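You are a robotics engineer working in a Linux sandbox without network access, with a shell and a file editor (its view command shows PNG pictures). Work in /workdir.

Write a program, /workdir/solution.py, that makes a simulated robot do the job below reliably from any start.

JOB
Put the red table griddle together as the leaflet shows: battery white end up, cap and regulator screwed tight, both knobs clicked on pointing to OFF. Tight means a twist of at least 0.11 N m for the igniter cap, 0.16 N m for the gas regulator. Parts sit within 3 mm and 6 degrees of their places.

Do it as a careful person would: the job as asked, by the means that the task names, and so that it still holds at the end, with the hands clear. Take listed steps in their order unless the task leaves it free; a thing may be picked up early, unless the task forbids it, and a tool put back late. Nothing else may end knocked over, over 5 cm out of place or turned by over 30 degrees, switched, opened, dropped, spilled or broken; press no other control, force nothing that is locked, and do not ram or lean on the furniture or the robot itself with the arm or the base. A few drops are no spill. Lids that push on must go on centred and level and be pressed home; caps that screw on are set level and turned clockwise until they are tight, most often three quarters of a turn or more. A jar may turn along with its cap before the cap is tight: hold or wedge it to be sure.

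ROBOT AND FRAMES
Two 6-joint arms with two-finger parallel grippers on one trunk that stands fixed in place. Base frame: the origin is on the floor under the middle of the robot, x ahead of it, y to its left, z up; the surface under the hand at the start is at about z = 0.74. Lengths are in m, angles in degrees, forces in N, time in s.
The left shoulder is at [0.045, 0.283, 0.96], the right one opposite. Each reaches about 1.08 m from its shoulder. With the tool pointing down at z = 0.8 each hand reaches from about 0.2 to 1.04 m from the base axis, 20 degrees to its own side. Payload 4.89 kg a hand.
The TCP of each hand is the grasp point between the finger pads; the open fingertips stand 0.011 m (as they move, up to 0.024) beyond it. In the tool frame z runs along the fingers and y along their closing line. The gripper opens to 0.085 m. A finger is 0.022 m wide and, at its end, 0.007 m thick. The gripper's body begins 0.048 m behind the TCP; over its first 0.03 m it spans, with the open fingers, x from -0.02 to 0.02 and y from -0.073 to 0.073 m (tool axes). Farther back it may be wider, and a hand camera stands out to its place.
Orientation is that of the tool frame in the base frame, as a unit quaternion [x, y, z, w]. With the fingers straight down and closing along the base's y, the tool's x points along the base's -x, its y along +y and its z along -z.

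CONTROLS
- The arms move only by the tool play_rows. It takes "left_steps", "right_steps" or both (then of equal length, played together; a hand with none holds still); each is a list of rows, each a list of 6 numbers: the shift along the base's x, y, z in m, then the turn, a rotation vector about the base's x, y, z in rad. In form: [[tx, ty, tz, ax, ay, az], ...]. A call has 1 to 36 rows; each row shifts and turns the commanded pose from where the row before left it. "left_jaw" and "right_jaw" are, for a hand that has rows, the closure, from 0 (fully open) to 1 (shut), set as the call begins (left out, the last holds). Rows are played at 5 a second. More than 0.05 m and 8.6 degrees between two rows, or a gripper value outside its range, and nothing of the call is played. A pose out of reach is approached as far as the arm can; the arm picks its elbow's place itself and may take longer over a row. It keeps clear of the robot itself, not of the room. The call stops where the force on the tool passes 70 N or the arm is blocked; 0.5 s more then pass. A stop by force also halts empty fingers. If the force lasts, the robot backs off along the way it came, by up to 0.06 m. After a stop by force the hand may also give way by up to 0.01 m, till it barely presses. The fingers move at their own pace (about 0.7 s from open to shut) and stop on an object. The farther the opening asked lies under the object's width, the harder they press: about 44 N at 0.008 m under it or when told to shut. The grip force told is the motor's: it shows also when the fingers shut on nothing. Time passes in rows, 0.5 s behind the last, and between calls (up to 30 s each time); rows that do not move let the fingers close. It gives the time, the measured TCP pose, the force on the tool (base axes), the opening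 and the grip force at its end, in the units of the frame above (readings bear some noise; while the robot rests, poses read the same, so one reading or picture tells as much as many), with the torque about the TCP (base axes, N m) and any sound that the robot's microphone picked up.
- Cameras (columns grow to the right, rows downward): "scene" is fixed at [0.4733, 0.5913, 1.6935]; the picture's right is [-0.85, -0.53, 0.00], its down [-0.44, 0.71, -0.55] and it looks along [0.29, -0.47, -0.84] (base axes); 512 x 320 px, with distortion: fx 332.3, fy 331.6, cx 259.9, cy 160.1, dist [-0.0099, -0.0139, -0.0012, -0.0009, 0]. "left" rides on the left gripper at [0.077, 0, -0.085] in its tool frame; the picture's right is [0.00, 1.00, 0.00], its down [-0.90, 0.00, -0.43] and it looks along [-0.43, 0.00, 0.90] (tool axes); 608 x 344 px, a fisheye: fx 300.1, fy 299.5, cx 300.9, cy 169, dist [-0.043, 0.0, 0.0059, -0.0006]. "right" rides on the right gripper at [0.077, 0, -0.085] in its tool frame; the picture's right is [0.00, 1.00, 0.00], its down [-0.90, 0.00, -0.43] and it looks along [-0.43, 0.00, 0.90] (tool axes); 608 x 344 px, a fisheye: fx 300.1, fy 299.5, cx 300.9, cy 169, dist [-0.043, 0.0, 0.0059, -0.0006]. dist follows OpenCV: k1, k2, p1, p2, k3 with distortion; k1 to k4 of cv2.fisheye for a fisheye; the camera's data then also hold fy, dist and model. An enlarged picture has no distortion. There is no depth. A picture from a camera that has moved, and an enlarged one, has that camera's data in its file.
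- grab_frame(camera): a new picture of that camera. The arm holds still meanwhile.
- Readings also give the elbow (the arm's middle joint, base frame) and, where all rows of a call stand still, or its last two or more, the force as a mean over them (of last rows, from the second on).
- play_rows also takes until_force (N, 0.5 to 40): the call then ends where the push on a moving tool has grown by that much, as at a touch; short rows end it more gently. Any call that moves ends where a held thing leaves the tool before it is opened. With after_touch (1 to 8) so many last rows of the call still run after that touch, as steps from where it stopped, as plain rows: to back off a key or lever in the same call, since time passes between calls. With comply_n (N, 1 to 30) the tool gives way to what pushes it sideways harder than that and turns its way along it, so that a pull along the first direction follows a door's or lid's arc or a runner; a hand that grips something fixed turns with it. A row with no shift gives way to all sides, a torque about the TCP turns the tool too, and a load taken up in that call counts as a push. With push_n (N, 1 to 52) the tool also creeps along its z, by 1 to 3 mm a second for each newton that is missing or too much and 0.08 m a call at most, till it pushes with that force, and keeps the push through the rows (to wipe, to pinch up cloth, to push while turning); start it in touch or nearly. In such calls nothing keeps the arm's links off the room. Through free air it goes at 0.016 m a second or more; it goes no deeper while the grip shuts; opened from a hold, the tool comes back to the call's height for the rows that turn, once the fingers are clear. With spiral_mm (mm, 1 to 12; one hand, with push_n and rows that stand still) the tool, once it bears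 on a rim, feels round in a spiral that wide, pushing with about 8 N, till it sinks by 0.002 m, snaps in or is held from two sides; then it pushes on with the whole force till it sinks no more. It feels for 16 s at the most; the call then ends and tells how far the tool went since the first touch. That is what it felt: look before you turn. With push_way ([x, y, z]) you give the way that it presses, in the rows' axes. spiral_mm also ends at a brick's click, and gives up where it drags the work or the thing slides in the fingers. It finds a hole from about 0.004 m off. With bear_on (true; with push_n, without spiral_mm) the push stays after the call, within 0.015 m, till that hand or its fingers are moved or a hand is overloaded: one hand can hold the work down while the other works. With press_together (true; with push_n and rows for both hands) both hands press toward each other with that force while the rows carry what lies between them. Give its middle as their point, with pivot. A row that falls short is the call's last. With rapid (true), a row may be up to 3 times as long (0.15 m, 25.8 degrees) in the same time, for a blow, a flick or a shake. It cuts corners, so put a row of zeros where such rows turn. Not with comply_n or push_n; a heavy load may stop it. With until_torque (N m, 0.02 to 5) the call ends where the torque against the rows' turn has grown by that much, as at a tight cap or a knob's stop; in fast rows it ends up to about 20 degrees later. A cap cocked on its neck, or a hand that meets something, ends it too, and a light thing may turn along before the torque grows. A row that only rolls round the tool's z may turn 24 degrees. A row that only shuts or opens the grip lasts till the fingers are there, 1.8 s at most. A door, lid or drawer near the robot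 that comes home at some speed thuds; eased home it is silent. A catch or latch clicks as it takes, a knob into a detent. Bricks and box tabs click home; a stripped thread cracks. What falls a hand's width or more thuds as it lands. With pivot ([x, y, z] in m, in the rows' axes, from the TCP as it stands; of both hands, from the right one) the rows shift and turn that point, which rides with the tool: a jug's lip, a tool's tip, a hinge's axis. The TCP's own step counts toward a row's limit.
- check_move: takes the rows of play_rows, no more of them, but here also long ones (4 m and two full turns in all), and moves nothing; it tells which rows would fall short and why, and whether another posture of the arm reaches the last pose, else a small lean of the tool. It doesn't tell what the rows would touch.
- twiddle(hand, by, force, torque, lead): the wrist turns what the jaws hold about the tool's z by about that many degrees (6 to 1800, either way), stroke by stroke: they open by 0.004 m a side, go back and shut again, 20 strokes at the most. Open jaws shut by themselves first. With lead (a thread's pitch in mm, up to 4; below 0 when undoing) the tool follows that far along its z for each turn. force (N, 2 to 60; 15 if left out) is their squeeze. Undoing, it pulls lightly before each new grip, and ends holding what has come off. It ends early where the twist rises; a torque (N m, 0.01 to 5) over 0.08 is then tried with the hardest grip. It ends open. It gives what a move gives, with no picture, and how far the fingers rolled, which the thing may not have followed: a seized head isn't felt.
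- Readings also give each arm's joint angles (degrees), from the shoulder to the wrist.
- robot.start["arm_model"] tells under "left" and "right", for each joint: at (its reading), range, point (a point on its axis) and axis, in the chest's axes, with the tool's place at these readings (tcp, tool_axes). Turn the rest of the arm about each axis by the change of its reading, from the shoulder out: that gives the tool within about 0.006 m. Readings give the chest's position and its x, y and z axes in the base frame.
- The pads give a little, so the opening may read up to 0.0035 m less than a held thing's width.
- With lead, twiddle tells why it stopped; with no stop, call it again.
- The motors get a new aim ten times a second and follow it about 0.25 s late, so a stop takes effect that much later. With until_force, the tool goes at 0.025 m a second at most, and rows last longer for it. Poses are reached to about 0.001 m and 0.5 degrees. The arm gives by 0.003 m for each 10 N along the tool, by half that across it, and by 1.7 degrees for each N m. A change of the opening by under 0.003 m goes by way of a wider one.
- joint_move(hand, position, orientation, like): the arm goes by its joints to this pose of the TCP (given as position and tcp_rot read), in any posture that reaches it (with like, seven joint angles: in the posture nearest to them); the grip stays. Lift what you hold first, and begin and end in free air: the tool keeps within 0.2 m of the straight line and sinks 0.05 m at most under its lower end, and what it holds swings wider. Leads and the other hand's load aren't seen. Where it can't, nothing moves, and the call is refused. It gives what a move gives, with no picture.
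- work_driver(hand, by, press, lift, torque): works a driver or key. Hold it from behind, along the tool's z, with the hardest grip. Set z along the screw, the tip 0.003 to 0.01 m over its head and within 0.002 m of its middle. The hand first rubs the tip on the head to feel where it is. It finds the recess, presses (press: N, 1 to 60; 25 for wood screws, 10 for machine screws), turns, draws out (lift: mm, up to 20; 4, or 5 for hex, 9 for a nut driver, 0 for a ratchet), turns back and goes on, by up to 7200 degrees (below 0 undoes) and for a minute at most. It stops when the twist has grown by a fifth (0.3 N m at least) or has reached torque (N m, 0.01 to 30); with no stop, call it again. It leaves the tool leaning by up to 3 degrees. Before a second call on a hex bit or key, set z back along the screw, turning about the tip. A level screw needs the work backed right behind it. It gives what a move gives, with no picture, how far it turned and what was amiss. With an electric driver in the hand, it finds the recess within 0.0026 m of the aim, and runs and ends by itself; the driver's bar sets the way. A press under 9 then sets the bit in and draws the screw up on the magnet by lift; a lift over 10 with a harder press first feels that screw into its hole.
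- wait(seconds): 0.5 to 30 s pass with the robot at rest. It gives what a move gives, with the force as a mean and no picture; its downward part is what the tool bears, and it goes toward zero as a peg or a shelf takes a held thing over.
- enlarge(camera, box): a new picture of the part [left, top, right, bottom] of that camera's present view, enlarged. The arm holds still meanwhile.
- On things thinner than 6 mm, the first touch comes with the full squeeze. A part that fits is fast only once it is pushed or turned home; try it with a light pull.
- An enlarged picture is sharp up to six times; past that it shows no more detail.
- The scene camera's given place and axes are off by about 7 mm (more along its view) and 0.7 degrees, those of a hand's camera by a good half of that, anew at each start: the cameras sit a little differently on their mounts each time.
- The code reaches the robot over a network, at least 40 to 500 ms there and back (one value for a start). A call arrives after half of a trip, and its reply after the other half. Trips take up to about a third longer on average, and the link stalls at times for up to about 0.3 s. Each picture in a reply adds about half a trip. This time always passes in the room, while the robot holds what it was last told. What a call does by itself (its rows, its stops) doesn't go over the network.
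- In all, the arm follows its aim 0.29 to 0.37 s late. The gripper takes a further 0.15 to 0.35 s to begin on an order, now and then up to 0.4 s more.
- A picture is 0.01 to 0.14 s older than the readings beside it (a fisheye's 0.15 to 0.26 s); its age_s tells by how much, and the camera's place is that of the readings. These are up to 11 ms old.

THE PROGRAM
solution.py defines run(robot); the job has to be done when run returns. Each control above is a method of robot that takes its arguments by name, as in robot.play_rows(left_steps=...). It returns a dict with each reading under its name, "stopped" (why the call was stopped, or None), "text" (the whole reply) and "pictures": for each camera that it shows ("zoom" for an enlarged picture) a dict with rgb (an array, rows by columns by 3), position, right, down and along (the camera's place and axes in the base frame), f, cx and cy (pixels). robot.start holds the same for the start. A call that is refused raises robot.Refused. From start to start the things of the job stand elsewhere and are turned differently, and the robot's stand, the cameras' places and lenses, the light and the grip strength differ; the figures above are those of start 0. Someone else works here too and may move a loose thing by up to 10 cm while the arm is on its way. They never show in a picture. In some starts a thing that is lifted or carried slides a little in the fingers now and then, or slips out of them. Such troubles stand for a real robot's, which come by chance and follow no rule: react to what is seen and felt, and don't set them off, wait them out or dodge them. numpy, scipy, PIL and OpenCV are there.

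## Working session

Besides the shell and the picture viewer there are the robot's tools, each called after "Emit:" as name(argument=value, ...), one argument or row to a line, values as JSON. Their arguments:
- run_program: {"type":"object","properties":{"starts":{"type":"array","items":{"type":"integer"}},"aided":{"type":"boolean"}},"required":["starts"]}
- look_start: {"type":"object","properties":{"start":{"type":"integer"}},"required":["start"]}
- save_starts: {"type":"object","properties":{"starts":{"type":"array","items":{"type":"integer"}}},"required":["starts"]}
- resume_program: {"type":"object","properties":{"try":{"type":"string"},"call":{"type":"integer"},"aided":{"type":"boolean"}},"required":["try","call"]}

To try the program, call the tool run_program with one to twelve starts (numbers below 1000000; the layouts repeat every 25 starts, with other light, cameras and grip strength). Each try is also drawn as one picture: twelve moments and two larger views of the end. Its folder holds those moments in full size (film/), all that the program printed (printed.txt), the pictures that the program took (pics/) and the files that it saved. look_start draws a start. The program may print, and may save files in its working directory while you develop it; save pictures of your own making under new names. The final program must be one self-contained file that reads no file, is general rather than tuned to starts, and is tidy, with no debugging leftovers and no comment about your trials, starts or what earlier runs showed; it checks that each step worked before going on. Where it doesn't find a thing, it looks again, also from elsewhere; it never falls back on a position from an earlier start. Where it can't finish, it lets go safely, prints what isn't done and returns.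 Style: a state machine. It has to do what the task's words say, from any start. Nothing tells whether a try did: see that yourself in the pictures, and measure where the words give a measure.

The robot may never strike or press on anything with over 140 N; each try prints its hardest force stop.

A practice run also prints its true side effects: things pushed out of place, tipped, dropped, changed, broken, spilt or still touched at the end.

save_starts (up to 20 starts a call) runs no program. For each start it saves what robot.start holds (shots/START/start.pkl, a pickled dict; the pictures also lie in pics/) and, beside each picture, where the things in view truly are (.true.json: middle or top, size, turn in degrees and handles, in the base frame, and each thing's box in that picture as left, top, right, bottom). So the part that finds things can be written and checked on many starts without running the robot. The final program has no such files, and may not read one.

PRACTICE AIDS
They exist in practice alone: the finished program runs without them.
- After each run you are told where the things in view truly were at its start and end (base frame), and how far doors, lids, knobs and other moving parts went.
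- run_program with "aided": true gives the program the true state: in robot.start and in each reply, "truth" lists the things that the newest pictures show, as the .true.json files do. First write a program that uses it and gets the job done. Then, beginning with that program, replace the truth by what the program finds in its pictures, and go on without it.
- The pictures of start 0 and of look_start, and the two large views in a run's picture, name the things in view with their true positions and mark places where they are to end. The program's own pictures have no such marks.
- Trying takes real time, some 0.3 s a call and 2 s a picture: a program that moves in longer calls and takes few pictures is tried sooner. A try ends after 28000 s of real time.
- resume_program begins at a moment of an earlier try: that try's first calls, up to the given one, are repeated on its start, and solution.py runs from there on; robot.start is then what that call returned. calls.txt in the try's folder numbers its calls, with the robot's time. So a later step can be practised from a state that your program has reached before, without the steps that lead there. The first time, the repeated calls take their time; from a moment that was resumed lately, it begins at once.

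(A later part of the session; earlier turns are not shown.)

```bash
cd /workdir/dev; cat src/c_vision.py
```

```text
# ---------------------------------------------------------------- pictures

TABLE_TOP = 740.2
RANDOM = np.random.default_rng(0)
SURE, LIKELY, FAINT = 0.85, 0.62, 0.5       # merits of a find
# How far a pose may be off along and about x, y and z. A search leaves alone what is under 1.
RESTING = np.array([3, 3, 0.4, 0.1, 0.1, 6])
RIDING = np.array([2, 2, 0.9, 2, 2, 0.9])
SLOTTED = np.array([1, 1.5, 0.5, 0.3, 2, 0.9])
PINCHED = np.array([2, 0.2, 2, 0.9, 4, 0.9])
TUMBLED = np.array([3, 3, 3, 6, 6, 6])
# Red over green and blue over green, as logarithms against the table's, for each colour but DARK.
HUES = np.float32([[0, 0], [0.12, 0.17], [0.9, 0.07], [0.62, -0.6], [0.36, -0.8], [0.3, -0.15], [-0.35, 0.58]])
# How well the colour seen (column) speaks for the colour due (row).
ALIKE = np.array([
    [1.0, 0.0, 0.0, 0.0, 0.0, 0.0, 0.0, 0.0],
    [0.0, 1.0, 0.0, 0.0, 0.0, 0.2, 0.0, 0.5],
    [0.0, 0.0, 1.0, 0.0, 0.0, 0.0, 0.0, 0.5],
    [0.0, 0.0, 0.4, 1.0, 0.3, 0.7, 0.0, 0.0],
    [0.0, 0.0, 0.0, 0.6, 1.0, 0.5, 0.0, 0.0],
    [0.0, 0.0, 0.0, 0.0, 0.0, 1.0, 0.0, 0.0],
    [0.0, 0.0, 0.0, 0.0, 0.0, 0.0, 1.0, 0.0],
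    [0.0, 0.3, 0.0, 0.0, 0.0, 0.0, 0.0, 1.0],
    [0.3, 1.0, 0.3, 0.0, 0.0, 0.6, 0.0, 0.9]])
# Points spread evenly through the unit cube.
SCATTER = np.arange(1, 5001)[:, None] * 1.2207440846 ** -np.arange(1, 4) % 1


@lru_cache(maxsize=8192)
def sketch(shape, x, y, z, scale):
    """Points on a shape, round it, on its edges and a little along these, as seen from one side; with their colours."""
    eye, band = shape.centre + unit(np.array([x, y, z])) * np.exp(scale / 2.5), 4 + shape.radius / 12
    count, home = 240 if shape.radius > 100 else 80, np.eye(4)
    low, high = shape.points.min(0) - band, shape.points.max(0) + band
    rays = unit(low + (high - low) * SCATTER[:14 * count] - eye)
    depth, colour = shape.cast(home, eye, rays)
    depth = np.where(np.isfinite(depth), depth, shape.cast(home, eye, rays, -band)[0] + band)
    weight, edges = np.bincount(colour)[colour] ** -0.6 * np.isfinite(depth), shape.outline(home, eye)
    shares = (np.arange(count) + 0.5) / count
    picks = np.concatenate([np.searchsorted(total, shares * total[-1]) for total in
                            (np.cumsum(weight * (colour != TABLE)), np.cumsum(weight * (colour == TABLE)))])
    edges = edges[(shares * len(edges)).astype(int)] if len(edges) else np.zeros(count, int)
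    points = np.vstack([eye + rays[picks] * np.minimum(depth[picks, None], 999),
                        shape.points[edges], shape.points[edges] + shape.tangents[edges]])
    return np.float32(points).reshape(4, count, 3), colour[picks[:count]]


class View:
    """A picture from a hand's camera. mount is that camera's pose on the tool, tint the table's hue in it."""

    def __init__(self, picture, mount, tint=None):
        given = np.eye(4)
        u, _, vt = np.linalg.svd(np.c_[picture['right'], picture['down'], picture['along']])
        given[:3, :3], given[:3, 3] = u @ vt, np.array(picture['position']) * 1000
        self.tool = given @ inv(CAMERA)
        self.camera = self.tool @ mount
        self.eye = self.camera[:3, 3]
        self.focal, self.middle = float(picture['f']), np.float32([picture['cx'], picture['cy']])
        self.hiders = []
        self.rgb = cv2.GaussianBlur(picture['rgb'].astype(np.float32), (0, 0), 0.6)
        self.size = np.array(self.rgb.shape[1::-1])
        self.contrast = np.sqrt(self.rgb + 4) @ np.float32([[6, 22, 11], [6, -22, 11], [6, 0, -22]])
        self.tint, self.labels = self.colours(tint)
        self.edges = self.find_edges()
        self.uncovered = self.plain = np.zeros_like(self.labels)

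    def colours(self, tint):
        """The table's hue, found here if not given, and each pixel's colour."""
        logs = np.log(self.rgb + 8)
        hue, light = logs[..., ::2] - logs[..., 1:2], logs.mean(2)
        if tint is None:
            green = -hue.sum(2)
            low, high = np.percentile(green, [86, 94])
            tint = np.median(hue[(green >= low) & (green <= high)], 0)
        labels = (((hue - tint)[..., None, :] - HUES) ** 2).sum(3).argmin(2)
        table = np.r_[light[labels == TABLE], light[labels == RED] + 0.5, light.mean()]
        labels[np.median(table) - light > np.array([9, 0.55, 1, 1, 9, 9, 9])[labels]] = DARK
        return tint, np.uint8(labels)

    def find_edges(self):
        """For each of eight directions, the pixels on an edge that runs that way."""
        smooth = cv2.GaussianBlur(self.contrast, (0, 0), 1.3)
        slope = cv2.Sobel(smooth, -1, 1, 0) + 1j * cv2.Sobel(smooth, -1, 0, 1)
        slope = np.sqrt((slope ** 2).sum(2)) * 10
        edges = cv2.Canny(np.int16(slope.real), np.int16(slope.imag), 90, 150, L2gradient=True) > 0
        return np.array([edges & (np.abs(np.cos(np.angle(slope) - way)) < 0.36) for way in np.arange(8) * np.pi / 8])

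    @cached_property
    def to_edge(self):
        return np.dstack([cv2.distanceTransform(np.uint8(~edges), cv2.DIST_L2, 3) for edges in self.edges])

    def for_hunting(self, on_table, strict):
        """The same view without the known shapes' edges and without what lies off the table.

        If strict, a known edge that is seen speaks against anything that would cover it.
        """
        view, known = copy.copy(self), np.zeros(self.edges.shape, np.uint8)
        for hider in self.hiders:
            view.hiders = [other for other in self.hiders if other is not hider]
            _, pixels, normals = view.edge_points(*hider[:2])
            along = 5 * normals[:, ::-1] * [1, -1]
            for way, mask in enumerate(known):
                near = np.abs(normals @ [np.cos(way * np.pi / 8), np.sin(way * np.pi / 8)]) < 0.6
                cv2.polylines(mask, np.int32(np.stack([pixels - along, pixels + along], 1)[near]), False, 1, 7)
        view.hiders, view.edges = self.hiders, self.edges & (known == 0)
        vars(view).pop('to_edge', None)
        view.uncovered = strict * cv2.dilate((self.edges & known).max(0), np.ones((7, 7)))
        smooth = cv2.dilate(np.uint8(self.edges.max(0)), np.ones((3, 3))) == 0
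        view.plain = smooth * np.where(self.labels == DARK, 0.4, 1)
        (free, odd), rays = self.backdrop, self.rays(self.lattice())
        ground = self.eye + rays * ((TABLE_TOP - self.eye[2]) / np.minimum(rays[:, 2], -0.01))[:, None]
        view.backdrop = np.where((free < np.inf) | (self.as_picture(on_table(ground)) > 0), free, 0), odd
        return view

    def among(self, hiders):
        """The same view with more known shapes in it, each as (shape, pose, margin)."""
        view = copy.copy(self)
        view.hiders = self.hiders + hiders
        vars(view).pop('backdrop', None)
        return view

    def project(self, points):
        return self.pixels(moved(inv(self.camera), points))

    def pixels(self, local):
        return self.middle + self.focal * local[..., :2] / np.maximum(local[..., 2:], 1)

    def rays(self, pixels):
        return unit(np.c_[(pixels - self.middle) / self.focal, np.ones(len(pixels))]) @ self.camera[:3, :3].T

    def cast(self, rays):
        """How far the sight is free of known shapes along each ray, and the colour that is due there."""
        free, due = np.full(len(rays), np.inf), np.full(len(rays), TABLE)
        for shape, pose, margin in self.hiders:
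            depth, colour = shape.cast(pose, self.eye, rays, -margin)
            due = np.where(depth + 2 * margin < free, colour, due)
            free = np.minimum(free, depth + 2 * margin)
        return free, due

    def lattice(self):
        return grid(*(np.arange(2, size, 4) for size in self.size))

    def as_picture(self, values):
        """A picture from one value for each pixel of the lattice."""
        coarse = np.float32(values).reshape(len(range(2, self.size[0], 4)), -1).T
        return cv2.resize(coarse, tuple(self.size), interpolation=cv2.INTER_NEAREST)

    @cached_property
    def backdrop(self):
        """Two pictures: how far the sight is free, and how little the known shapes explain the colour seen."""
        free, due = map(self.as_picture, self.cast(self.rays(self.lattice())))
        return np.pad(free[1:-1, 1:-1], 1), np.float32(1 - ALIKE[due.astype(int), self.labels])

    def sees(self, points):
        pixels, rays = self.project(points), points - self.eye
        return ((pixels > 4) & (pixels < self.size - 5)).all(1) & (self.cast(unit(rays))[0] > norm(rays, axis=1))

    @staticmethod
    def sample(image, pixels):
        lots = np.array_split(np.clip(pixels, -10, 2000).astype(np.float32), len(pixels) // 30000 + 1)
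        return np.concatenate([cv2.remap(image, lot, None, cv2.INTER_LINEAR, borderMode=cv2.BORDER_REPLICATE)
                               for lot in lots])

    def ground(self, wanted):
        """Where the rays of some of the wanted pixels meet a known shape or the table's plane."""
        rows, columns = np.nonzero(wanted[::4, ::4])
        rays = self.rays(4.0 * np.c_[columns, rows])
        depth = np.minimum(self.backdrop[0][4 * rows, 4 * columns], (TABLE_TOP - self.eye[2]) / rays[:, 2])
        points = self.eye + rays * depth[:, None]
        return points[(rays[:, 2] < -0.45) & (points[:, 2] < TABLE_TOP + 100)]

    def bare_points(self, table):
        """Places where no known shape is in the way and the table is seen, or is not seen."""
        wanted = ((self.labels == TABLE) == table) & (self.backdrop[0] == np.inf)
        return self.ground(cv2.erode(np.uint8(wanted), np.ones((9, 9))))

    def odd_points(self, shape):
        """Places that show a colour of the shape where no known shape explains it, or beside an edge."""
        odd = cv2.erode(np.uint8(self.backdrop[1] > 0.45), np.ones((5, 5))) | (self.to_edge.min(2) < 1.2)
        return self.ground(odd & (ALIKE[shape.colours].max(0) > 0.8)[self.labels])

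    def lines(self):
        """The long straight edges, each as the rays of its two ends."""
        found = cv2.HoughLinesP(np.uint8(self.edges.max(0) & (self.backdrop[0] > 0)), 1, np.pi / 360, 25,
                                minLineLength=30, maxLineGap=4)
        return self.rays(np.zeros((0, 2)) if found is None else found.reshape(-1, 2)).reshape(-1, 2, 3)

    def tally(self, shape, poses, slack):
        """For each pose, the shares that agree and that are seen: of the shape's colours, its ground and its edges."""
        poses = np.float32(inv(self.camera) @ poses)
        eyes = -(poses[:, None, :3, 3] @ poses[:, :3, :3])[:, 0] - shape.centre
        sides = np.round(np.c_[5 * unit(eyes), 2.5 * np.log(np.maximum(norm(eyes, axis=1), shape.radius + 50))])
        _, first, side = np.unique(sides @ [1, 16, 256, 4096], return_index=True, return_inverse=True)
        points, colours = (np.array(lot)[side] for lot in zip(*(sketch(shape, *key) for key in sides[first])))
        points = points @ poses[:, None, :3, :3].swapaxes(2, 3) + poses[:, None, None, :3, 3]
        pixels, depth = self.pixels(points), np.sqrt(np.einsum('...i,...i', points[:, :3], points[:, :3]))
        at = np.clip(pixels[:, :3] + 0.5, 0, self.size - 1).astype(np.int32) @ np.int32([1, self.size[0]])
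        (free, odd), labels = self.backdrop, self.labels.take(at[:, :2])
        along = pixels[:, 3] - pixels[:, 2]
        way = np.round(np.arctan2(along[..., 1], along[..., 0]) * 8 / np.pi).astype(np.int32) % 8
        miss = self.to_edge.take(8 * at[:, 2] + way) / (1.5 + slack * self.focal / depth[:, 2])
        blame = 0.5 + 0.4 * (ALIKE[shape.colours].max(0) == 1)
        alike = ALIKE[colours, labels[:, 0]] * (0.8 + 0.2 * odd.take(at[:, 0])) - 2.0 * self.uncovered.take(at[:, 0])
        agreed = np.stack([alike, 1 - blame[labels[:, 1]] * odd.take(at[:, 1]), 1 / (1 + miss ** 2)], 1)
        seen = free.take(at) > depth - 3 - slack
        return np.array([(agreed * seen).mean(2), seen.mean(2)])

    def edge_points(self, shape, pose):
        """The shape's edge points in view: their places, their pixels and the edges' normals there."""
        index = shape.outline(pose, self.eye)
        points, tangents = moved(pose, shape.points[index]), shape.tangents[index] @ pose[:3, :3].T
        pixels = self.project(points)
        keep = np.flatnonzero(self.sees(points) & (np.abs((unit(points - self.eye) * tangents).sum(1)) < 0.96))
        keep = keep[np.unique(np.round(pixels[keep] / 3) @ [1, 1000], return_index=True)[1]]
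        along = unit(self.project(points[keep] + 0.1 * tangents[keep]) - pixels[keep])
        return points[keep], pixels[keep], along[:, ::-1] * [1, -1]

    def edge_profiles(self, pixels, normals, reach):
        """The strength of an edge at each half pixel along the normals, up to reach either way."""
        line = pixels[:, None] + steps(reach + 3, 0.5)[:, None] * normals[:, None]
        beside = 1.3 * (normals[:, ::-1] * [1, -1])[:, None]
        profile = sum(self.sample(self.contrast, line + k * beside) for k in (-1, 0, 1)) / 3
        slope = cv2.filter2D(profile, -1, np.float32([[-0.06, -0.22, -0.38, 0, 0.38, 0.22, 0.06]]))
        return norm(slope, axis=2)[:, 6:-6]

    def nearest_edges(self, pixels, normals, reach):
        """The offset and the strength of the edge that best fits each point."""
        strength, offsets = self.edge_profiles(pixels, normals, reach + 0.5), steps(reach, 0.5)
        before, here, after = strength[:, :-2], strength[:, 1:-1], strength[:, 2:]
        merit = ((here >= before) & (here > after)) * np.sqrt(here) * np.exp(-(offsets / reach) ** 2)
        best = np.arange(len(pixels)), merit.argmax(1)
        curve = np.minimum(before[best] - 2 * here[best] + after[best], -1e-6)
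        between = np.clip(0.25 * (before[best] - after[best]) / curve, -0.5, 0.5)
        return offsets[best[1]] + between, here[best] * (merit[best] > 0)


def fit(shape, pose, views, spread, frame, reaches=(6, 4, 3, 2, 2)):
    """Draws a pose onto the edges in the views; gives it with the share of edge points that then lie on an edge.

    spread tells how far the pose may be off, as a motion in frame.
    """
    prior, spread, support = pose, np.array(spread, float), 0.0
    nudges = [frame @ motion(0.01 * axis) @ inv(frame) for axis in np.eye(6)]
    for reach in reaches:
        rows = [np.zeros((0, 8))]
        for view in views:
            points, pixels, normals = view.edge_points(shape, pose)
            if len(points):
                nudged = view.project(np.array([moved(nudge, points) for nudge in nudges]))
                rows.append(np.c_[((nudged - pixels) * normals).sum(2).T / 0.01,
                                  np.transpose(view.nearest_edges(pixels, normals, reach))])
        rows = np.vstack(rows)
        if len(rows) < 8:
            return pose, 0.0
        rates, misses, weights = rows[:, :6], rows[:, 6], np.clip(rows[:, 7] / 8 - 0.2, 0, 1)
        off = inv(frame) @ pose @ inv(prior) @ frame
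        step = np.zeros(6)
        for scale in reach * np.array([1, 0.6, 0.4, 0.3, 0.3]):
            trust = weights / (1 + ((misses - rates @ step) / scale) ** 2) ** 2 / (4 * reach)
            step = np.linalg.solve(rates.T @ (rates * trust[:, None]) + np.diag(spread ** -2),
                                   rates.T @ (trust * misses) - np.r_[off[:3, 3], rotvec(off)] / spread ** 2)
        pose = frame @ motion(step) @ inv(frame) @ pose
        support = float(np.mean((np.abs(misses - rates @ step) < 1.5) & (weights > 0.1)))
    return pose, support


def jiggled(shape, poses, size, spread, axes):
    """The poses, each moved at random by about size, in the directions about the axes that spread leaves free."""
    arms = np.sqrt(((shape.corners - shape.centre) ** 2 @ (1 - np.eye(3))).max(0))
    moves = RANDOM.normal(0, size, (len(poses), 2, 3)) * (RANDOM.random((len(poses), 2, 3)) < 0.6)
    moves[:, 1] = (poses[:, :3, :3] @ (1.3 * moves[:, 1] / arms)[..., None])[..., 0]
    moves = (moves @ axes * (spread >= 1).reshape(2, 3)) @ axes.T
    middles = poses[:, :3, :3] @ shape.centre + poses[:, :3, 3] + moves[:, 0]
    poses = centred(shape, Rotation.from_rotvec(moves[:, 1]).as_matrix() @ poses[:, :3, :3], middles)
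    poses[:, 2, 3] += np.maximum(TABLE_TOP - 1.5 - shape.lowest(poses), 0)
    return poses


def centred(shape, turns, middles):
    poses = np.tile(np.eye(4), (len(turns), 1, 1))
    poses[:, :3, :3], poses[:, :3, 3] = turns, middles - turns @ shape.centre
    return poses


def distinct(shape, poses, worth, count, apart):
    """The best poses that differ from each other."""
    marks = (poses[:, :3, :3] @ np.c_[shape.centre, shape.centre[:, None] + np.diag(np.ptp(shape.hull, axis=0)) / 2]
             + poses[:, :3, 3:]).reshape(len(poses), -1)
    order, kept = np.argsort(-worth)[:3000], []
    while len(order) and len(kept) < count:
        kept.append(order[0])
        order = order[norm(marks[order] - marks[order[0]], axis=1) > 2 * apart]
    return poses[kept]


class Match:
    """Matches a shape with views. spread tells how far a pose may be off, along and about the axes."""

    def __init__(self, shape, views, spread, axes=np.eye(3)):
        self.shape, self.views, self.spread, self.axes = shape, views, spread, axes
        self.due = (0.5 if shape.radius < 60 else 0.25) * (1 + 0.4 * len(views))    # the share that has to be seen

    def tally(self, poses, slack):
        return np.concatenate([sum(view.tally(self.shape, lot, slack) for view in self.views)
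                               for lot in np.array_split(poses, len(poses) // 1000 + 1)], 1)

    def shares(self, poses, slack):
        """What agrees, of what is seen. Too little seen counts against a pose."""
        agreed, seen = self.tally(poses, slack)
        return np.maximum(agreed, 0) / np.maximum(seen, self.due)

    def merits(self, poses, slack):
        return (self.shares(poses, slack) ** [0.5, 0.25, 0.5]).prod(1)

    def judge(self, pose):
        """Fits a pose and gives its merit, from 0 to 1, with it."""
        frame = shift(*moved(pose, self.shape.centre))
        frame[:3, :3] = self.axes
        pose, support = fit(self.shape, pose, self.views, self.spread, frame)
        colours, ground, edges = self.shares(pose[None], 0)[0]
        return np.sqrt(colours * np.sqrt(ground) * min(support, 1.7 * edges)), pose

    def search(self, seeds, size, count, allowed=lambda poses: 1):
        """Lets the best count of the seed poses climb to what the views show, in steps of about size at first."""
        poses, worth = seeds, self.merits(seeds, size / 2) * allowed(seeds)
        for step, count in zip(np.geomspace(size, 0.7, 9), np.geomspace(count, 2 + count / 20, 9).round()):
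            poses = distinct(self.shape, poses, worth, count, max(step, 3))
            for _ in range(3 if self.spread is TUMBLED else 1):
                tried = jiggled(self.shape, np.repeat(poses, 40, 0), step, self.spread, self.axes)
                tried[::40] = poses
                worth = (self.merits(tried, step / 2) * allowed(tried)).reshape(-1, 40)
                poses, worth = tried[worth.argmax(1) + 40 * np.arange(len(poses))], worth.max(1)
        return [self.judge(pose) for pose in poses]

    def near(self, pose, enough, moves=(np.eye(4),)):
        """The best find close to a pose, or to where a likely move takes it; it strays only for a clear gain."""
        self.due = np.clip(0.85 * self.tally(pose[None], 0)[1, 0], self.due / 5, self.due)
        poses, corners = pose @ np.array(moves), np.c_[self.shape.corners, np.ones(len(self.shape.corners))]
        strays = norm((poses - pose)[:, :3] @ corners.T, axis=1).max(1)
        here = self.judge(poses[(self.merits(poses, 1) - 0.008 * strays.clip(0, 8)).argmax()])
        if here[0] >= enough:
            return here
        size = max(3, self.shape.radius / 25)
        seeds = jiggled(self.shape, np.repeat(pose[None], 600, 0), 2 * size, self.spread, self.axes)
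        there = best_of(self.search(seeds, size, 8))
        return there if there[0] > here[0] + 0.1 else here


def best_of(finds):
    return max(finds, key=lambda find: find[0], default=(0.0, None))


def along_lines(shape, views):
    """Poses of a sheet that has its foot on a straight edge which two of the views show."""
    half, ends = shape.points[:, 1].max(), [np.zeros((0, 2, 3))]
    for (view, rays), (other, bounds) in itertools.permutations([(view, view.lines()) for view in views], 2):
        normals = np.cross(bounds[:, 0], bounds[:, 1])
        depths = normals @ (other.eye - view.eye) / (rays @ normals.T + 1e-12)
        points = view.eye + rays[:, None] * depths.swapaxes(1, 2)[..., None]
        middles = points.mean(2) - other.eye
        ends.append(points[(np.cross(bounds[:, 0], middles) * np.cross(middles, bounds[:, 1])).sum(2) > 0])
    ends = np.vstack(ends + [pair[:, ::-1] for pair in ends])
    lengths = norm(ends[:, 1] - ends[:, 0], axis=1) / half
    ends = ends[(lengths > 0.6) & (lengths < 2.2) & (np.abs(ends[..., 2] - TABLE_TOP - 63).max(1) < 67)][:1500]
    along, frames = unit(ends[:, 1] - ends[:, 0]), np.tile(np.eye(4), (len(ends), 1, 1))
    across = unit(np.cross(along, UP))
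    frames[:, :3] = np.stack([across, along, np.cross(across, along), ends[:, 0] + half * along], 2)
    poses = (frames[:, None] @ [turn(y=roll) for roll in range(0, 360, 10)]).reshape(-1, 4, 4)
    return poses[shape.lowest(poses) > TABLE_TOP - 6]


def plain_face(shape, views, poses):
    """For each pose of a sheet, how well the views show its face as light and free of edges."""
    marks = shape.centre + (SCATTER[:40] - 0.5) * np.maximum(np.ptp(shape.points, axis=0) - 14, 0)
    points, plain, seen = marks @ poses[:, :3, :3].swapaxes(1, 2) + poses[:, None, :3, 3], 0, 0
    for view in views:
        x, y = np.moveaxis(np.clip(view.project(points) + 0.5, 0, view.size - 1).astype(int), 2, 0)
        facing = np.abs((unit(points[:, :1] - view.eye) * poses[:, None, :3, 0]).sum(2))
        weight = np.minimum(facing / 0.3, 1) * (view.backdrop[0][y, x] > norm(points - view.eye, axis=2) - 6)
        plain, seen = plain + (weight * view.plain[y, x]).mean(1), seen + weight.mean(1)
    return np.minimum(plain / np.maximum(seen, 1.2) / 0.9, 1)


def aligned_by_end(view, shape, pose):
    """The pose of a sheet seen edge-on, shifted along its y to where the even light on its upper edge ends."""
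    eye, (_, half, height), offsets = moved(inv(pose), view.eye), shape.points.max(0), steps(10, 0.1)
    outward = np.sign(eye[1])
    strip = grid(steps(1, 0.5), outward * (half + offsets), [height * (eye[2] > height / 2)]).reshape(5, -1, 3)
    light = view.sample(view.rgb.mean(2), view.project(moved(pose, strip))).mean(0)
    fall = light[:-6] - light[6:]
    ends = np.flatnonzero((fall[:-1] > 10) & (fall[:-1] > fall[1:]))
    if abs(eye[0]) > 20 or not len(ends) or not view.sees(moved(pose, strip[2, :ends[0] + 6])).all():
        return pose
    return pose @ shift(y=outward * offsets[ends[0] + 4])


def pointer_turn(view, pose):
    """How far a knob's pointer is turned from where the knob's pose has it; None if it is not seen."""
    points = grid(steps(14, 0.25), steps(14, 0.25), [20.5])
    points = points[(norm(points[:, :2], axis=1) < 13.5) & view.sees(moved(pose, points))]
    if len(points) < 4000:
        return None
    warmth = view.sample(view.contrast, view.project(moved(pose, points))[:, None])[:, 0, 2]
    low, high = np.percentile(warmth, [50, 97])
    mark = points[warmth > (low + high) / 2, :2]
    sizes, axes = np.linalg.eigh(np.cov(mark.T))
    way = axes[:, 1] * np.sign(axes[:, 1] @ mark.mean(0))
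    return float(np.degrees(np.arctan2(way[1], way[0]))) if 5 * sizes[0] < sizes[1] < 25 else None


def camera_mount(picture, opening):
    """The camera's pose on the tool, from the pads' light side faces; None if they are not made out."""
    view, pads = View(picture, CAMERA), pads_shape(opening)
    tip, marks = fingertip(opening), []
    for side in (1, -1):
        marks += [(11, side * (opening / 2 + y), tip - z, sign) for z in range(12, 36, 4)
                  for y, sign in ((0.6, -1), (2.5, 1), (5.7, 1), (7.6, -1))]
        marks += [(11, side * (opening / 2 + y), tip - z, sign) for y in (2.5, 3.5, 4.5, 5.5)
                  for z, sign in ((39.2, -1), (36.5, 1))]
    marks = np.array(marks)
    offsets = grid(steps(15, 0.75), steps(15, 0.75), steps(18, 1.5)) @ view.camera[:3, :3].T
    light = view.sample(cv2.GaussianBlur(view.contrast.sum(2), (0, 0), 1.5),
                        view.project(moved(view.tool, marks[:, :3]) + offsets[:, None]))
    pose = shift(*offsets[(light @ marks[:, 3]).argmax()]) @ view.tool
    pose, support = fit(pads, pose, [view], [10, 10, 10, 1, 1, 1], shift(*moved(pose, pads.centre)), (4, 4, 3, 2, 2))
    return inv(pose) @ view.camera if support > 0.7 else None
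```

```bash
cd /workdir/dev; sed -n 1,330p src/g_job.py
```

```text
# ---------------------------------------------------------------- the job

# Where the hands look from, as (side, x, y, heading): the first round always, the others while something is missing.
SURVEY_ROUNDS = [
    [('right', 840, -240, 0), ('right', 700, -220, 0),
     ('left', 840, 400, 0), ('left', 700, 420, 0), ('left', 720, 100, 0)],
    [('left', 850, 100, 0), ('left', 800, 280, 70), ('left', 800, 500, -70),
     ('right', 800, -100, -70), ('right', 820, -280, 70), ('right', 720, 20, 0)],
    [('right', 680, -300, -90), ('right', 680, -60, 90), ('left', 680, 180, -90), ('left', 680, 580, 90),
     ('left', 880, 580, 0)]]
GAZE = (-45, 0, -160)   # the tool's offset, in its own axes, from a point that its camera looks at

State = enum.Enum('State', 'CALIBRATE SURVEY CHOOSE OVERVIEW APPROACH GRASP JOIN SLIDE DRAG CARRY AIM HAND_OVER '
                           'SEAT CLICK RETRY RELEASE SCREW UNSCREW CHECK INSPECT RECOVER LOOK_AROUND PARK DONE')


@dataclass
class Search:
    """What has been looked at since anything was last moved."""
    leads: list = field(default_factory=list)   # places where a missing thing may be, each after its merit
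    gazed: list = field(default_factory=list)   # places that were seen closely
    views: dict = field(default_factory=dict)   # each hand's views from high up
    rounds: int = 0
    least: float = 0.7                          # the merit that a find needs in a close look

    def covers(self, point):
        return any(norm((point - place)[:2]) < 50 for place in self.gazed)


class Job:
    """The state machine. Each state is a method that returns the next state or raises Trouble."""

    def __init__(self, robot):
        self.robot, self.world, self.sounds = robot, World(), []
        self.hands = {side: Hand(robot, side, self.sounds) for side in ('left', 'right')}
        self.hand = self.hands['right']
        self.helper = None      # the other hand, while it holds the part too
        self.part = None        # what is to be gripped
        self.sled = None        # what is to be slid along the table by that grip, if anything
        self.way = None         # how far that is to slide
        self.plan = None
        self.taken_from = None  # where the part lay
        self.focus = None       # where to look first after a trouble
        self.search = Search()
        self.looks = self.tries = self.troubles = 0

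    def run(self, state=State.CALIBRATE):
        while state is not State.DONE:
            try:
                state = getattr(self, state.name.lower())()
            except Exception as trouble:    # whatever it was, the hands let go safely and look anew
                print(f'{state.name}: {trouble}')
                self.troubles += 1
                state = State.DONE if state is State.PARK else State.PARK if self.troubles > 20 else State.RECOVER
        left = [part.kind.name for part in self.world.parts if not part.done]
        print('Not done: ' + ', '.join(left) if left else 'The griddle is put together.')

    # ---- moving about

    def use(self, hand):
        """Clears the other hand away."""
        if hand is not self.hand:
            self.travel(self.hand.home)
            self.hand = hand

    def travel(self, target, opening=None):
        """Takes the hand, with what it holds, over all that is in the way."""
        hand, held = self.hand, self.world.riders(self.hand)
        start = hand.pose
        points = np.vstack([hand_shape(round(width)).hull for width in (hand.opening, opening or hand.opening)]
                           + [moved(part.local, part.shape.hull) for part in held])
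        points = np.vstack([points @ between(start, target, share)[:3, :3].T for share in (0, 0.33, 0.67, 1)])
        hang = -points[:, 2].min()
        radius = norm(points[points[:, 2] < 55 - hang, :2], axis=1).max()
        top = self.world.top_along(start[:3, 3], target[:3, 3], radius + 15, *held)
        height = hang + (top + 12 if held else max(top + 20, TABLE_TOP + 80))
        path = [hand.drawn_in(raised(pose, height - pose[2, 3])) for pose in (start, target) if pose[2, 3] < height - 3]
        if not held or target[2, 3] >= height - 3:
            path.append(target)
        hand.go(*path, step=25 if held else 45, opening=opening)

    def back_off(self):
        """Opens the fingers a little and rises clear of the table's things."""
        hand = self.hand
        hand.set_jaws(hand.opening + 10)
        hand.go(hand.drawn_in(withdrawn(hand.pose, max(25, TABLE_TOP + 130 - hand.pose[2, 3]))), step=15)

    def dismiss(self):
        """The helping hand, if there is one, lets go and clears away."""
        if self.helper:
            hand, self.hand, self.helper = self.hand, self.helper, None
            hand.partner = self.hand.partner = None
            try:
                self.back_off()
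                self.travel(self.hand.home)
            finally:
                self.hand = hand

    def feel_hold(self):
        if not self.hand.holds(self.plan.pick.hold.width):
            raise Trouble(f'the {self.part.kind.name} is not in the fingers as it should be')

    # ---- finding things

    def calibrate(self):
        for hand in self.hands.values():
            hand.set_jaws(51)
            for offset in (0, 60, 120):
                mount = camera_mount(hand.picture(NEAR_BOX), hand.opening)
                if mount is not None:
                    hand.mount = mount
                    break
                hand.go(shift(80 + offset, -160 * hand.sign) @ hand.home)
            else:
                print(f'The {hand.side} camera does not make out its fingers.')
                return State.PARK
        return State.SURVEY

    def survey(self):
        """Looks over the whole table, from other places in each round."""
        search = self.search
        for side, x, y, yaw in SURVEY_ROUNDS[search.rounds]:
            self.use(self.hands[side])
            self.travel(shift(x, y, TABLE_TOP + 270) @ turn(z=yaw) @ DOWN, 85)
            search.views.setdefault(side, []).append(self.hand.look())
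            self.world.add_table(search.views[side][-1])
        search.rounds += 1
        return self.take_stock(search.views.values(), 0.83 - 0.07 * search.rounds)

    def gaze_at(self, point):
        """Views of a place on the table from up to three sides."""
        point, twist = np.r_[point[:2], TABLE_TOP], (0, 25, -25)[(self.troubles + len(self.search.gazed)) % 3]
        yaws = np.array([100, 0, -100]) * (1 if heading(self.hand.pose) > 0 else -1) + twist
        poses = {hand: [pose for yaw in yaws if (pose := hand.leaning(point, yaw, GAZE, range(0, 31, 5))) is not None]
                 for hand in self.hands.values()}
        self.use(max(poses, key=lambda hand: (len(poses[hand]),
                                              hand.sign * (point[1] - 40) + 200 * (hand is self.hand))))
        self.search.gazed.append(point)
        views = []
        for pose in poses[self.hand]:
            self.travel(pose, 85)
            views.append(self.hand.look())
        return views

    def look_around(self):
        """Looks closely where something has gone wrong, or where a missing thing may be."""
        views = self.gaze_at(self.focus)
        return self.take_stock([views] if views else [], self.search.least)

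    def take_stock(self, groups, least):
        """Takes what the views show. While a thing is missing, close looks at leads take turns with surveys."""
        world, search = self.world, self.search
        missing = world.review(groups, least)
        if not missing:
            if not world.surveyed:
                world.note_clutter(search.views['left'] + search.views['right'])
            return State.CHOOSE
        search.leads += [(merit, moved(pose, thing.shape.centre))
                         for thing, (merit, pose) in missing.items() if merit > 0.4]
        leads = [lead for lead in search.leads if not search.covers(lead[1])]
        if not leads or len(search.gazed) > 2 + 2 * search.rounds:
            if search.rounds < len(SURVEY_ROUNDS):
                return State.SURVEY
            if search.least == FAINT or not search.leads:
                print('Not found: ' + ', '.join(thing.kind.name for thing in missing))
                return State.PARK
            search.least, leads = FAINT, search.leads
            self.troubles += 6
        self.focus = best_of(leads)[1]
        return State.LOOK_AROUND

    def refind(self, thing, views):
        """Measures a thing anew, after the one that it rides on."""
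        base = thing.base
        if base:
            self.refind(base, views)
        merit, pose = self.world.confirm(thing, views, RIDING if base else RESTING)
        if not credible(merit, pose, thing.pose):
            self.focus = thing.centre
            if base:
                thing.put(None)
            raise Trouble(f'the {thing.kind.name} is not where it was')
        pose = pointed(thing.kind, pose, views)
        if base is None:
            self.world.place(thing, pose)
        elif not thing.kind.sheet:      # a sheet that leans in its slot is set upright by the pads
            thing.put(pose, base)

    # ---- deciding

    def pull_needed(self, sled, parts, place):
        """How far a thing has to come along its own axis till the parts' places on it are handy."""
        hands = [self.hands['left' if part.pose[1, 3] > 40 else 'right'] for part in parts]
        for pull in range(0, 130, 5):
            if all(handy(hand, part.kind, sled.pose @ shift(-pull) @ place(part)) for hand, part in zip(hands, parts)):
                return pull and pull + 5
        return 0

    def free_slide(self, sled, way):
        """As much of the way as a thing can slide without meeting another or the table's edge."""
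        free, least = np.zeros(3), min(3, self.world.room(sled, sled.pose) - 0.5)
        for share in np.linspace(0, 1, int(norm(way) / 8) + 2)[1:]:
            if self.world.room(sled, shift(*share * way) @ sled.pose) < least:
                break
            free = share * way
        return free

    def slides(self, todo):
        """The slides that are due before the next part, each as (what slides, what is gripped, the way)."""
        body, block, guards = self.world.body, self.world.block, self.world.riders(self.world.block)
        pulls = [self.pull_needed(body, [part], lambda part: shift(10) @ part.seat) for part in todo]
        if pulls[0]:
            yield body, body, -(max(pulls) + 4) * body.pose[:3, 0]
        if todo[0] in guards:
            back = (block.home - block.pose)[:3, 3] * [1, 1, 0]
            if len(guards) == 1 and norm(back) > 25:
                yield block, guards[0], back
            elif len(guards) > 1:
                yield block, guards[-1], -self.pull_needed(block, guards[:1], attrgetter('local')) * block.pose[:3, 0]

    def choose(self):
        """Takes the next part, or first slides the body or the guard block to where the arms reach it."""
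        world = self.world
        for part in world.parts:
            if part.kind.clicks and 'pop' in self.sounds:
                part.done = False
        self.sounds.clear()
        todo = [part for part in world.parts if not part.done]
        if not todo or todo[0].attempts >= 14:
            return State.PARK
        part = todo[0]
        part.attempts += 1
        world.sort_twins(part)
        self.part, self.sled, self.looks, self.tries = part, None, 0, 0
        if part.base is world.body and part.kind.lead:
            return State.SCREW
        if not part.kind.clicks and not part.kind.lead and world.sits(part, part.pose):
            part.put(world.seat(part), world.body)
            return State.INSPECT
        if part.base is None and part.fallen and not self.search.covers(part.centre):
            self.focus = part.centre
            return State.LOOK_AROUND
        for sled, handle, whole in self.slides(todo) if part.attempts < 5 else ():
            for way in np.outer((1, 0.75, 0.5), self.free_slide(sled, whole)):
                if norm(way) > 6 and self.slide_plan(handle, way):
                    self.part, self.sled, self.way = handle, sled, way
                    return State.APPROACH
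        return State.OVERVIEW if part.kind.heavy else State.APPROACH

    def body_views(self, ahead):
        """The left hand's views from high over the body, so far ahead of its middle."""
        self.use(self.hands['left'])
        views = []
        for y in (-70, 70):
            self.travel(self.hand.drawn_in(self.world.body.pose @ shift(ahead, y, 240) @ DOWN), 85)
            views.append(self.hand.look())
        return views

    def overview(self):
        """Measures the body, and looks whether its loose parts are in place before the plate covers them."""
        world, views = self.world, self.body_views(0)
        self.refind(world.body, views)
        for part in world.riders(world.body):
            if not part.kind.clicks and not part.kind.lead and world.shown(views, part, part.pose) > 1:
                merit, pose = world.confirm(part, views, RIDING)
                part.done = merit > LIKELY and world.sits(part, pose)
        return State.APPROACH if all(part.done for part in world.parts[:-1]) else State.CHOOSE

    # ---- taking a part

    def planner(self, part, lift=True):
        return Planner(self.world, list(self.hands.values()), part, part.pose, lift)

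    def slide_plan(self, handle, way):
        goals = shift(*way) @ handle.pose @ np.array(handle.kind.same)
        return self.planner(handle, lift=False).move(Purpose.SLIDE, lambda hold: goals, handle.kind.lean)

    def make_room(self):
        """Chooses the shortest slide of the plate or the body after which there is a way to take the part."""
        world, part = self.world, self.part
        sleds = [sled for sled in (world.plate, world.body) if sled.base is None and not sled.fallen
                 and (sled is part or clearance(sled.shape, sled.pose, part.shape, part.pose, 60) < 60)]
        for length, sled, yaw in itertools.product((25, 50, 90), sleds, range(0, 360, 45)):
            way = moved(turn(z=yaw), (length, 0, 0))
            if norm(self.free_slide(sled, way) - way) < 1 and self.slide_plan(sled, way):
                world.push(sled, way)
                helps = self.planner(part).any_way()
                world.push(sled, -way)
                if helps:
                    self.part, self.sled, self.way, self.looks = sled, sled, way, 0
                    return True
        return False

    def hover(self):
        tool = self.plan.pick.tool
        return withdrawn(tool, max(self.part.points()[:, 2].max() + 35, TABLE_TOP + 80) + 26 - tool[2, 3])

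    def look_from_above(self, *heights):
        views = []
        for height in heights:
            self.travel(self.hand.drawn_in(raised(self.hover(), height)), 60)
            views.append(self.hand.look())
        self.looks += 1
        self.refind(self.part, views)

    def approach(self):
        """Hovers over the part and looks at it, until the plan made from that look starts right there."""
        part, self.focus = self.part, self.part.centre
        self.plan = self.slide_plan(part, self.way) if self.sled else self.planner(part).any_way()
        if self.plan is None and not self.sled and self.make_room():
            return State.APPROACH
        if self.plan is None or self.looks > 4:
            if part.base is None and part.fallen:
                part.put(None)
            raise Trouble(f'no way to take the {part.kind.name}')
        self.use(self.plan.pick.hand)
        hover, here = self.hover(), self.hand.pose
        if self.looks and norm((hover - here)[:3, 3]) < 30 and norm(rotvec(hover @ inv(here))) < 35:
            return State.DRAG if self.plan.purpose is Purpose.DRAG else State.GRASP
        self.look_from_above(0)
        return State.APPROACH

    def grasp(self):
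        """Comes down round the part, makes sure that it is still there, and shuts the fingers."""
        hand, part, pick = self.hand, self.part, self.plan.pick
        tool = withdrawn(pick.tool, 3 * pick.hold.flat)
        hand.go(hand.drawn_in(withdrawn(tool, hand.pose[2, 3] - tool[2, 3])), opening=pick.hold.width + pick.spare)
        if not hand.move(tool, step=5, until_force=6) and hand.pose[2, 3] > tool[2, 3] + 3:
```

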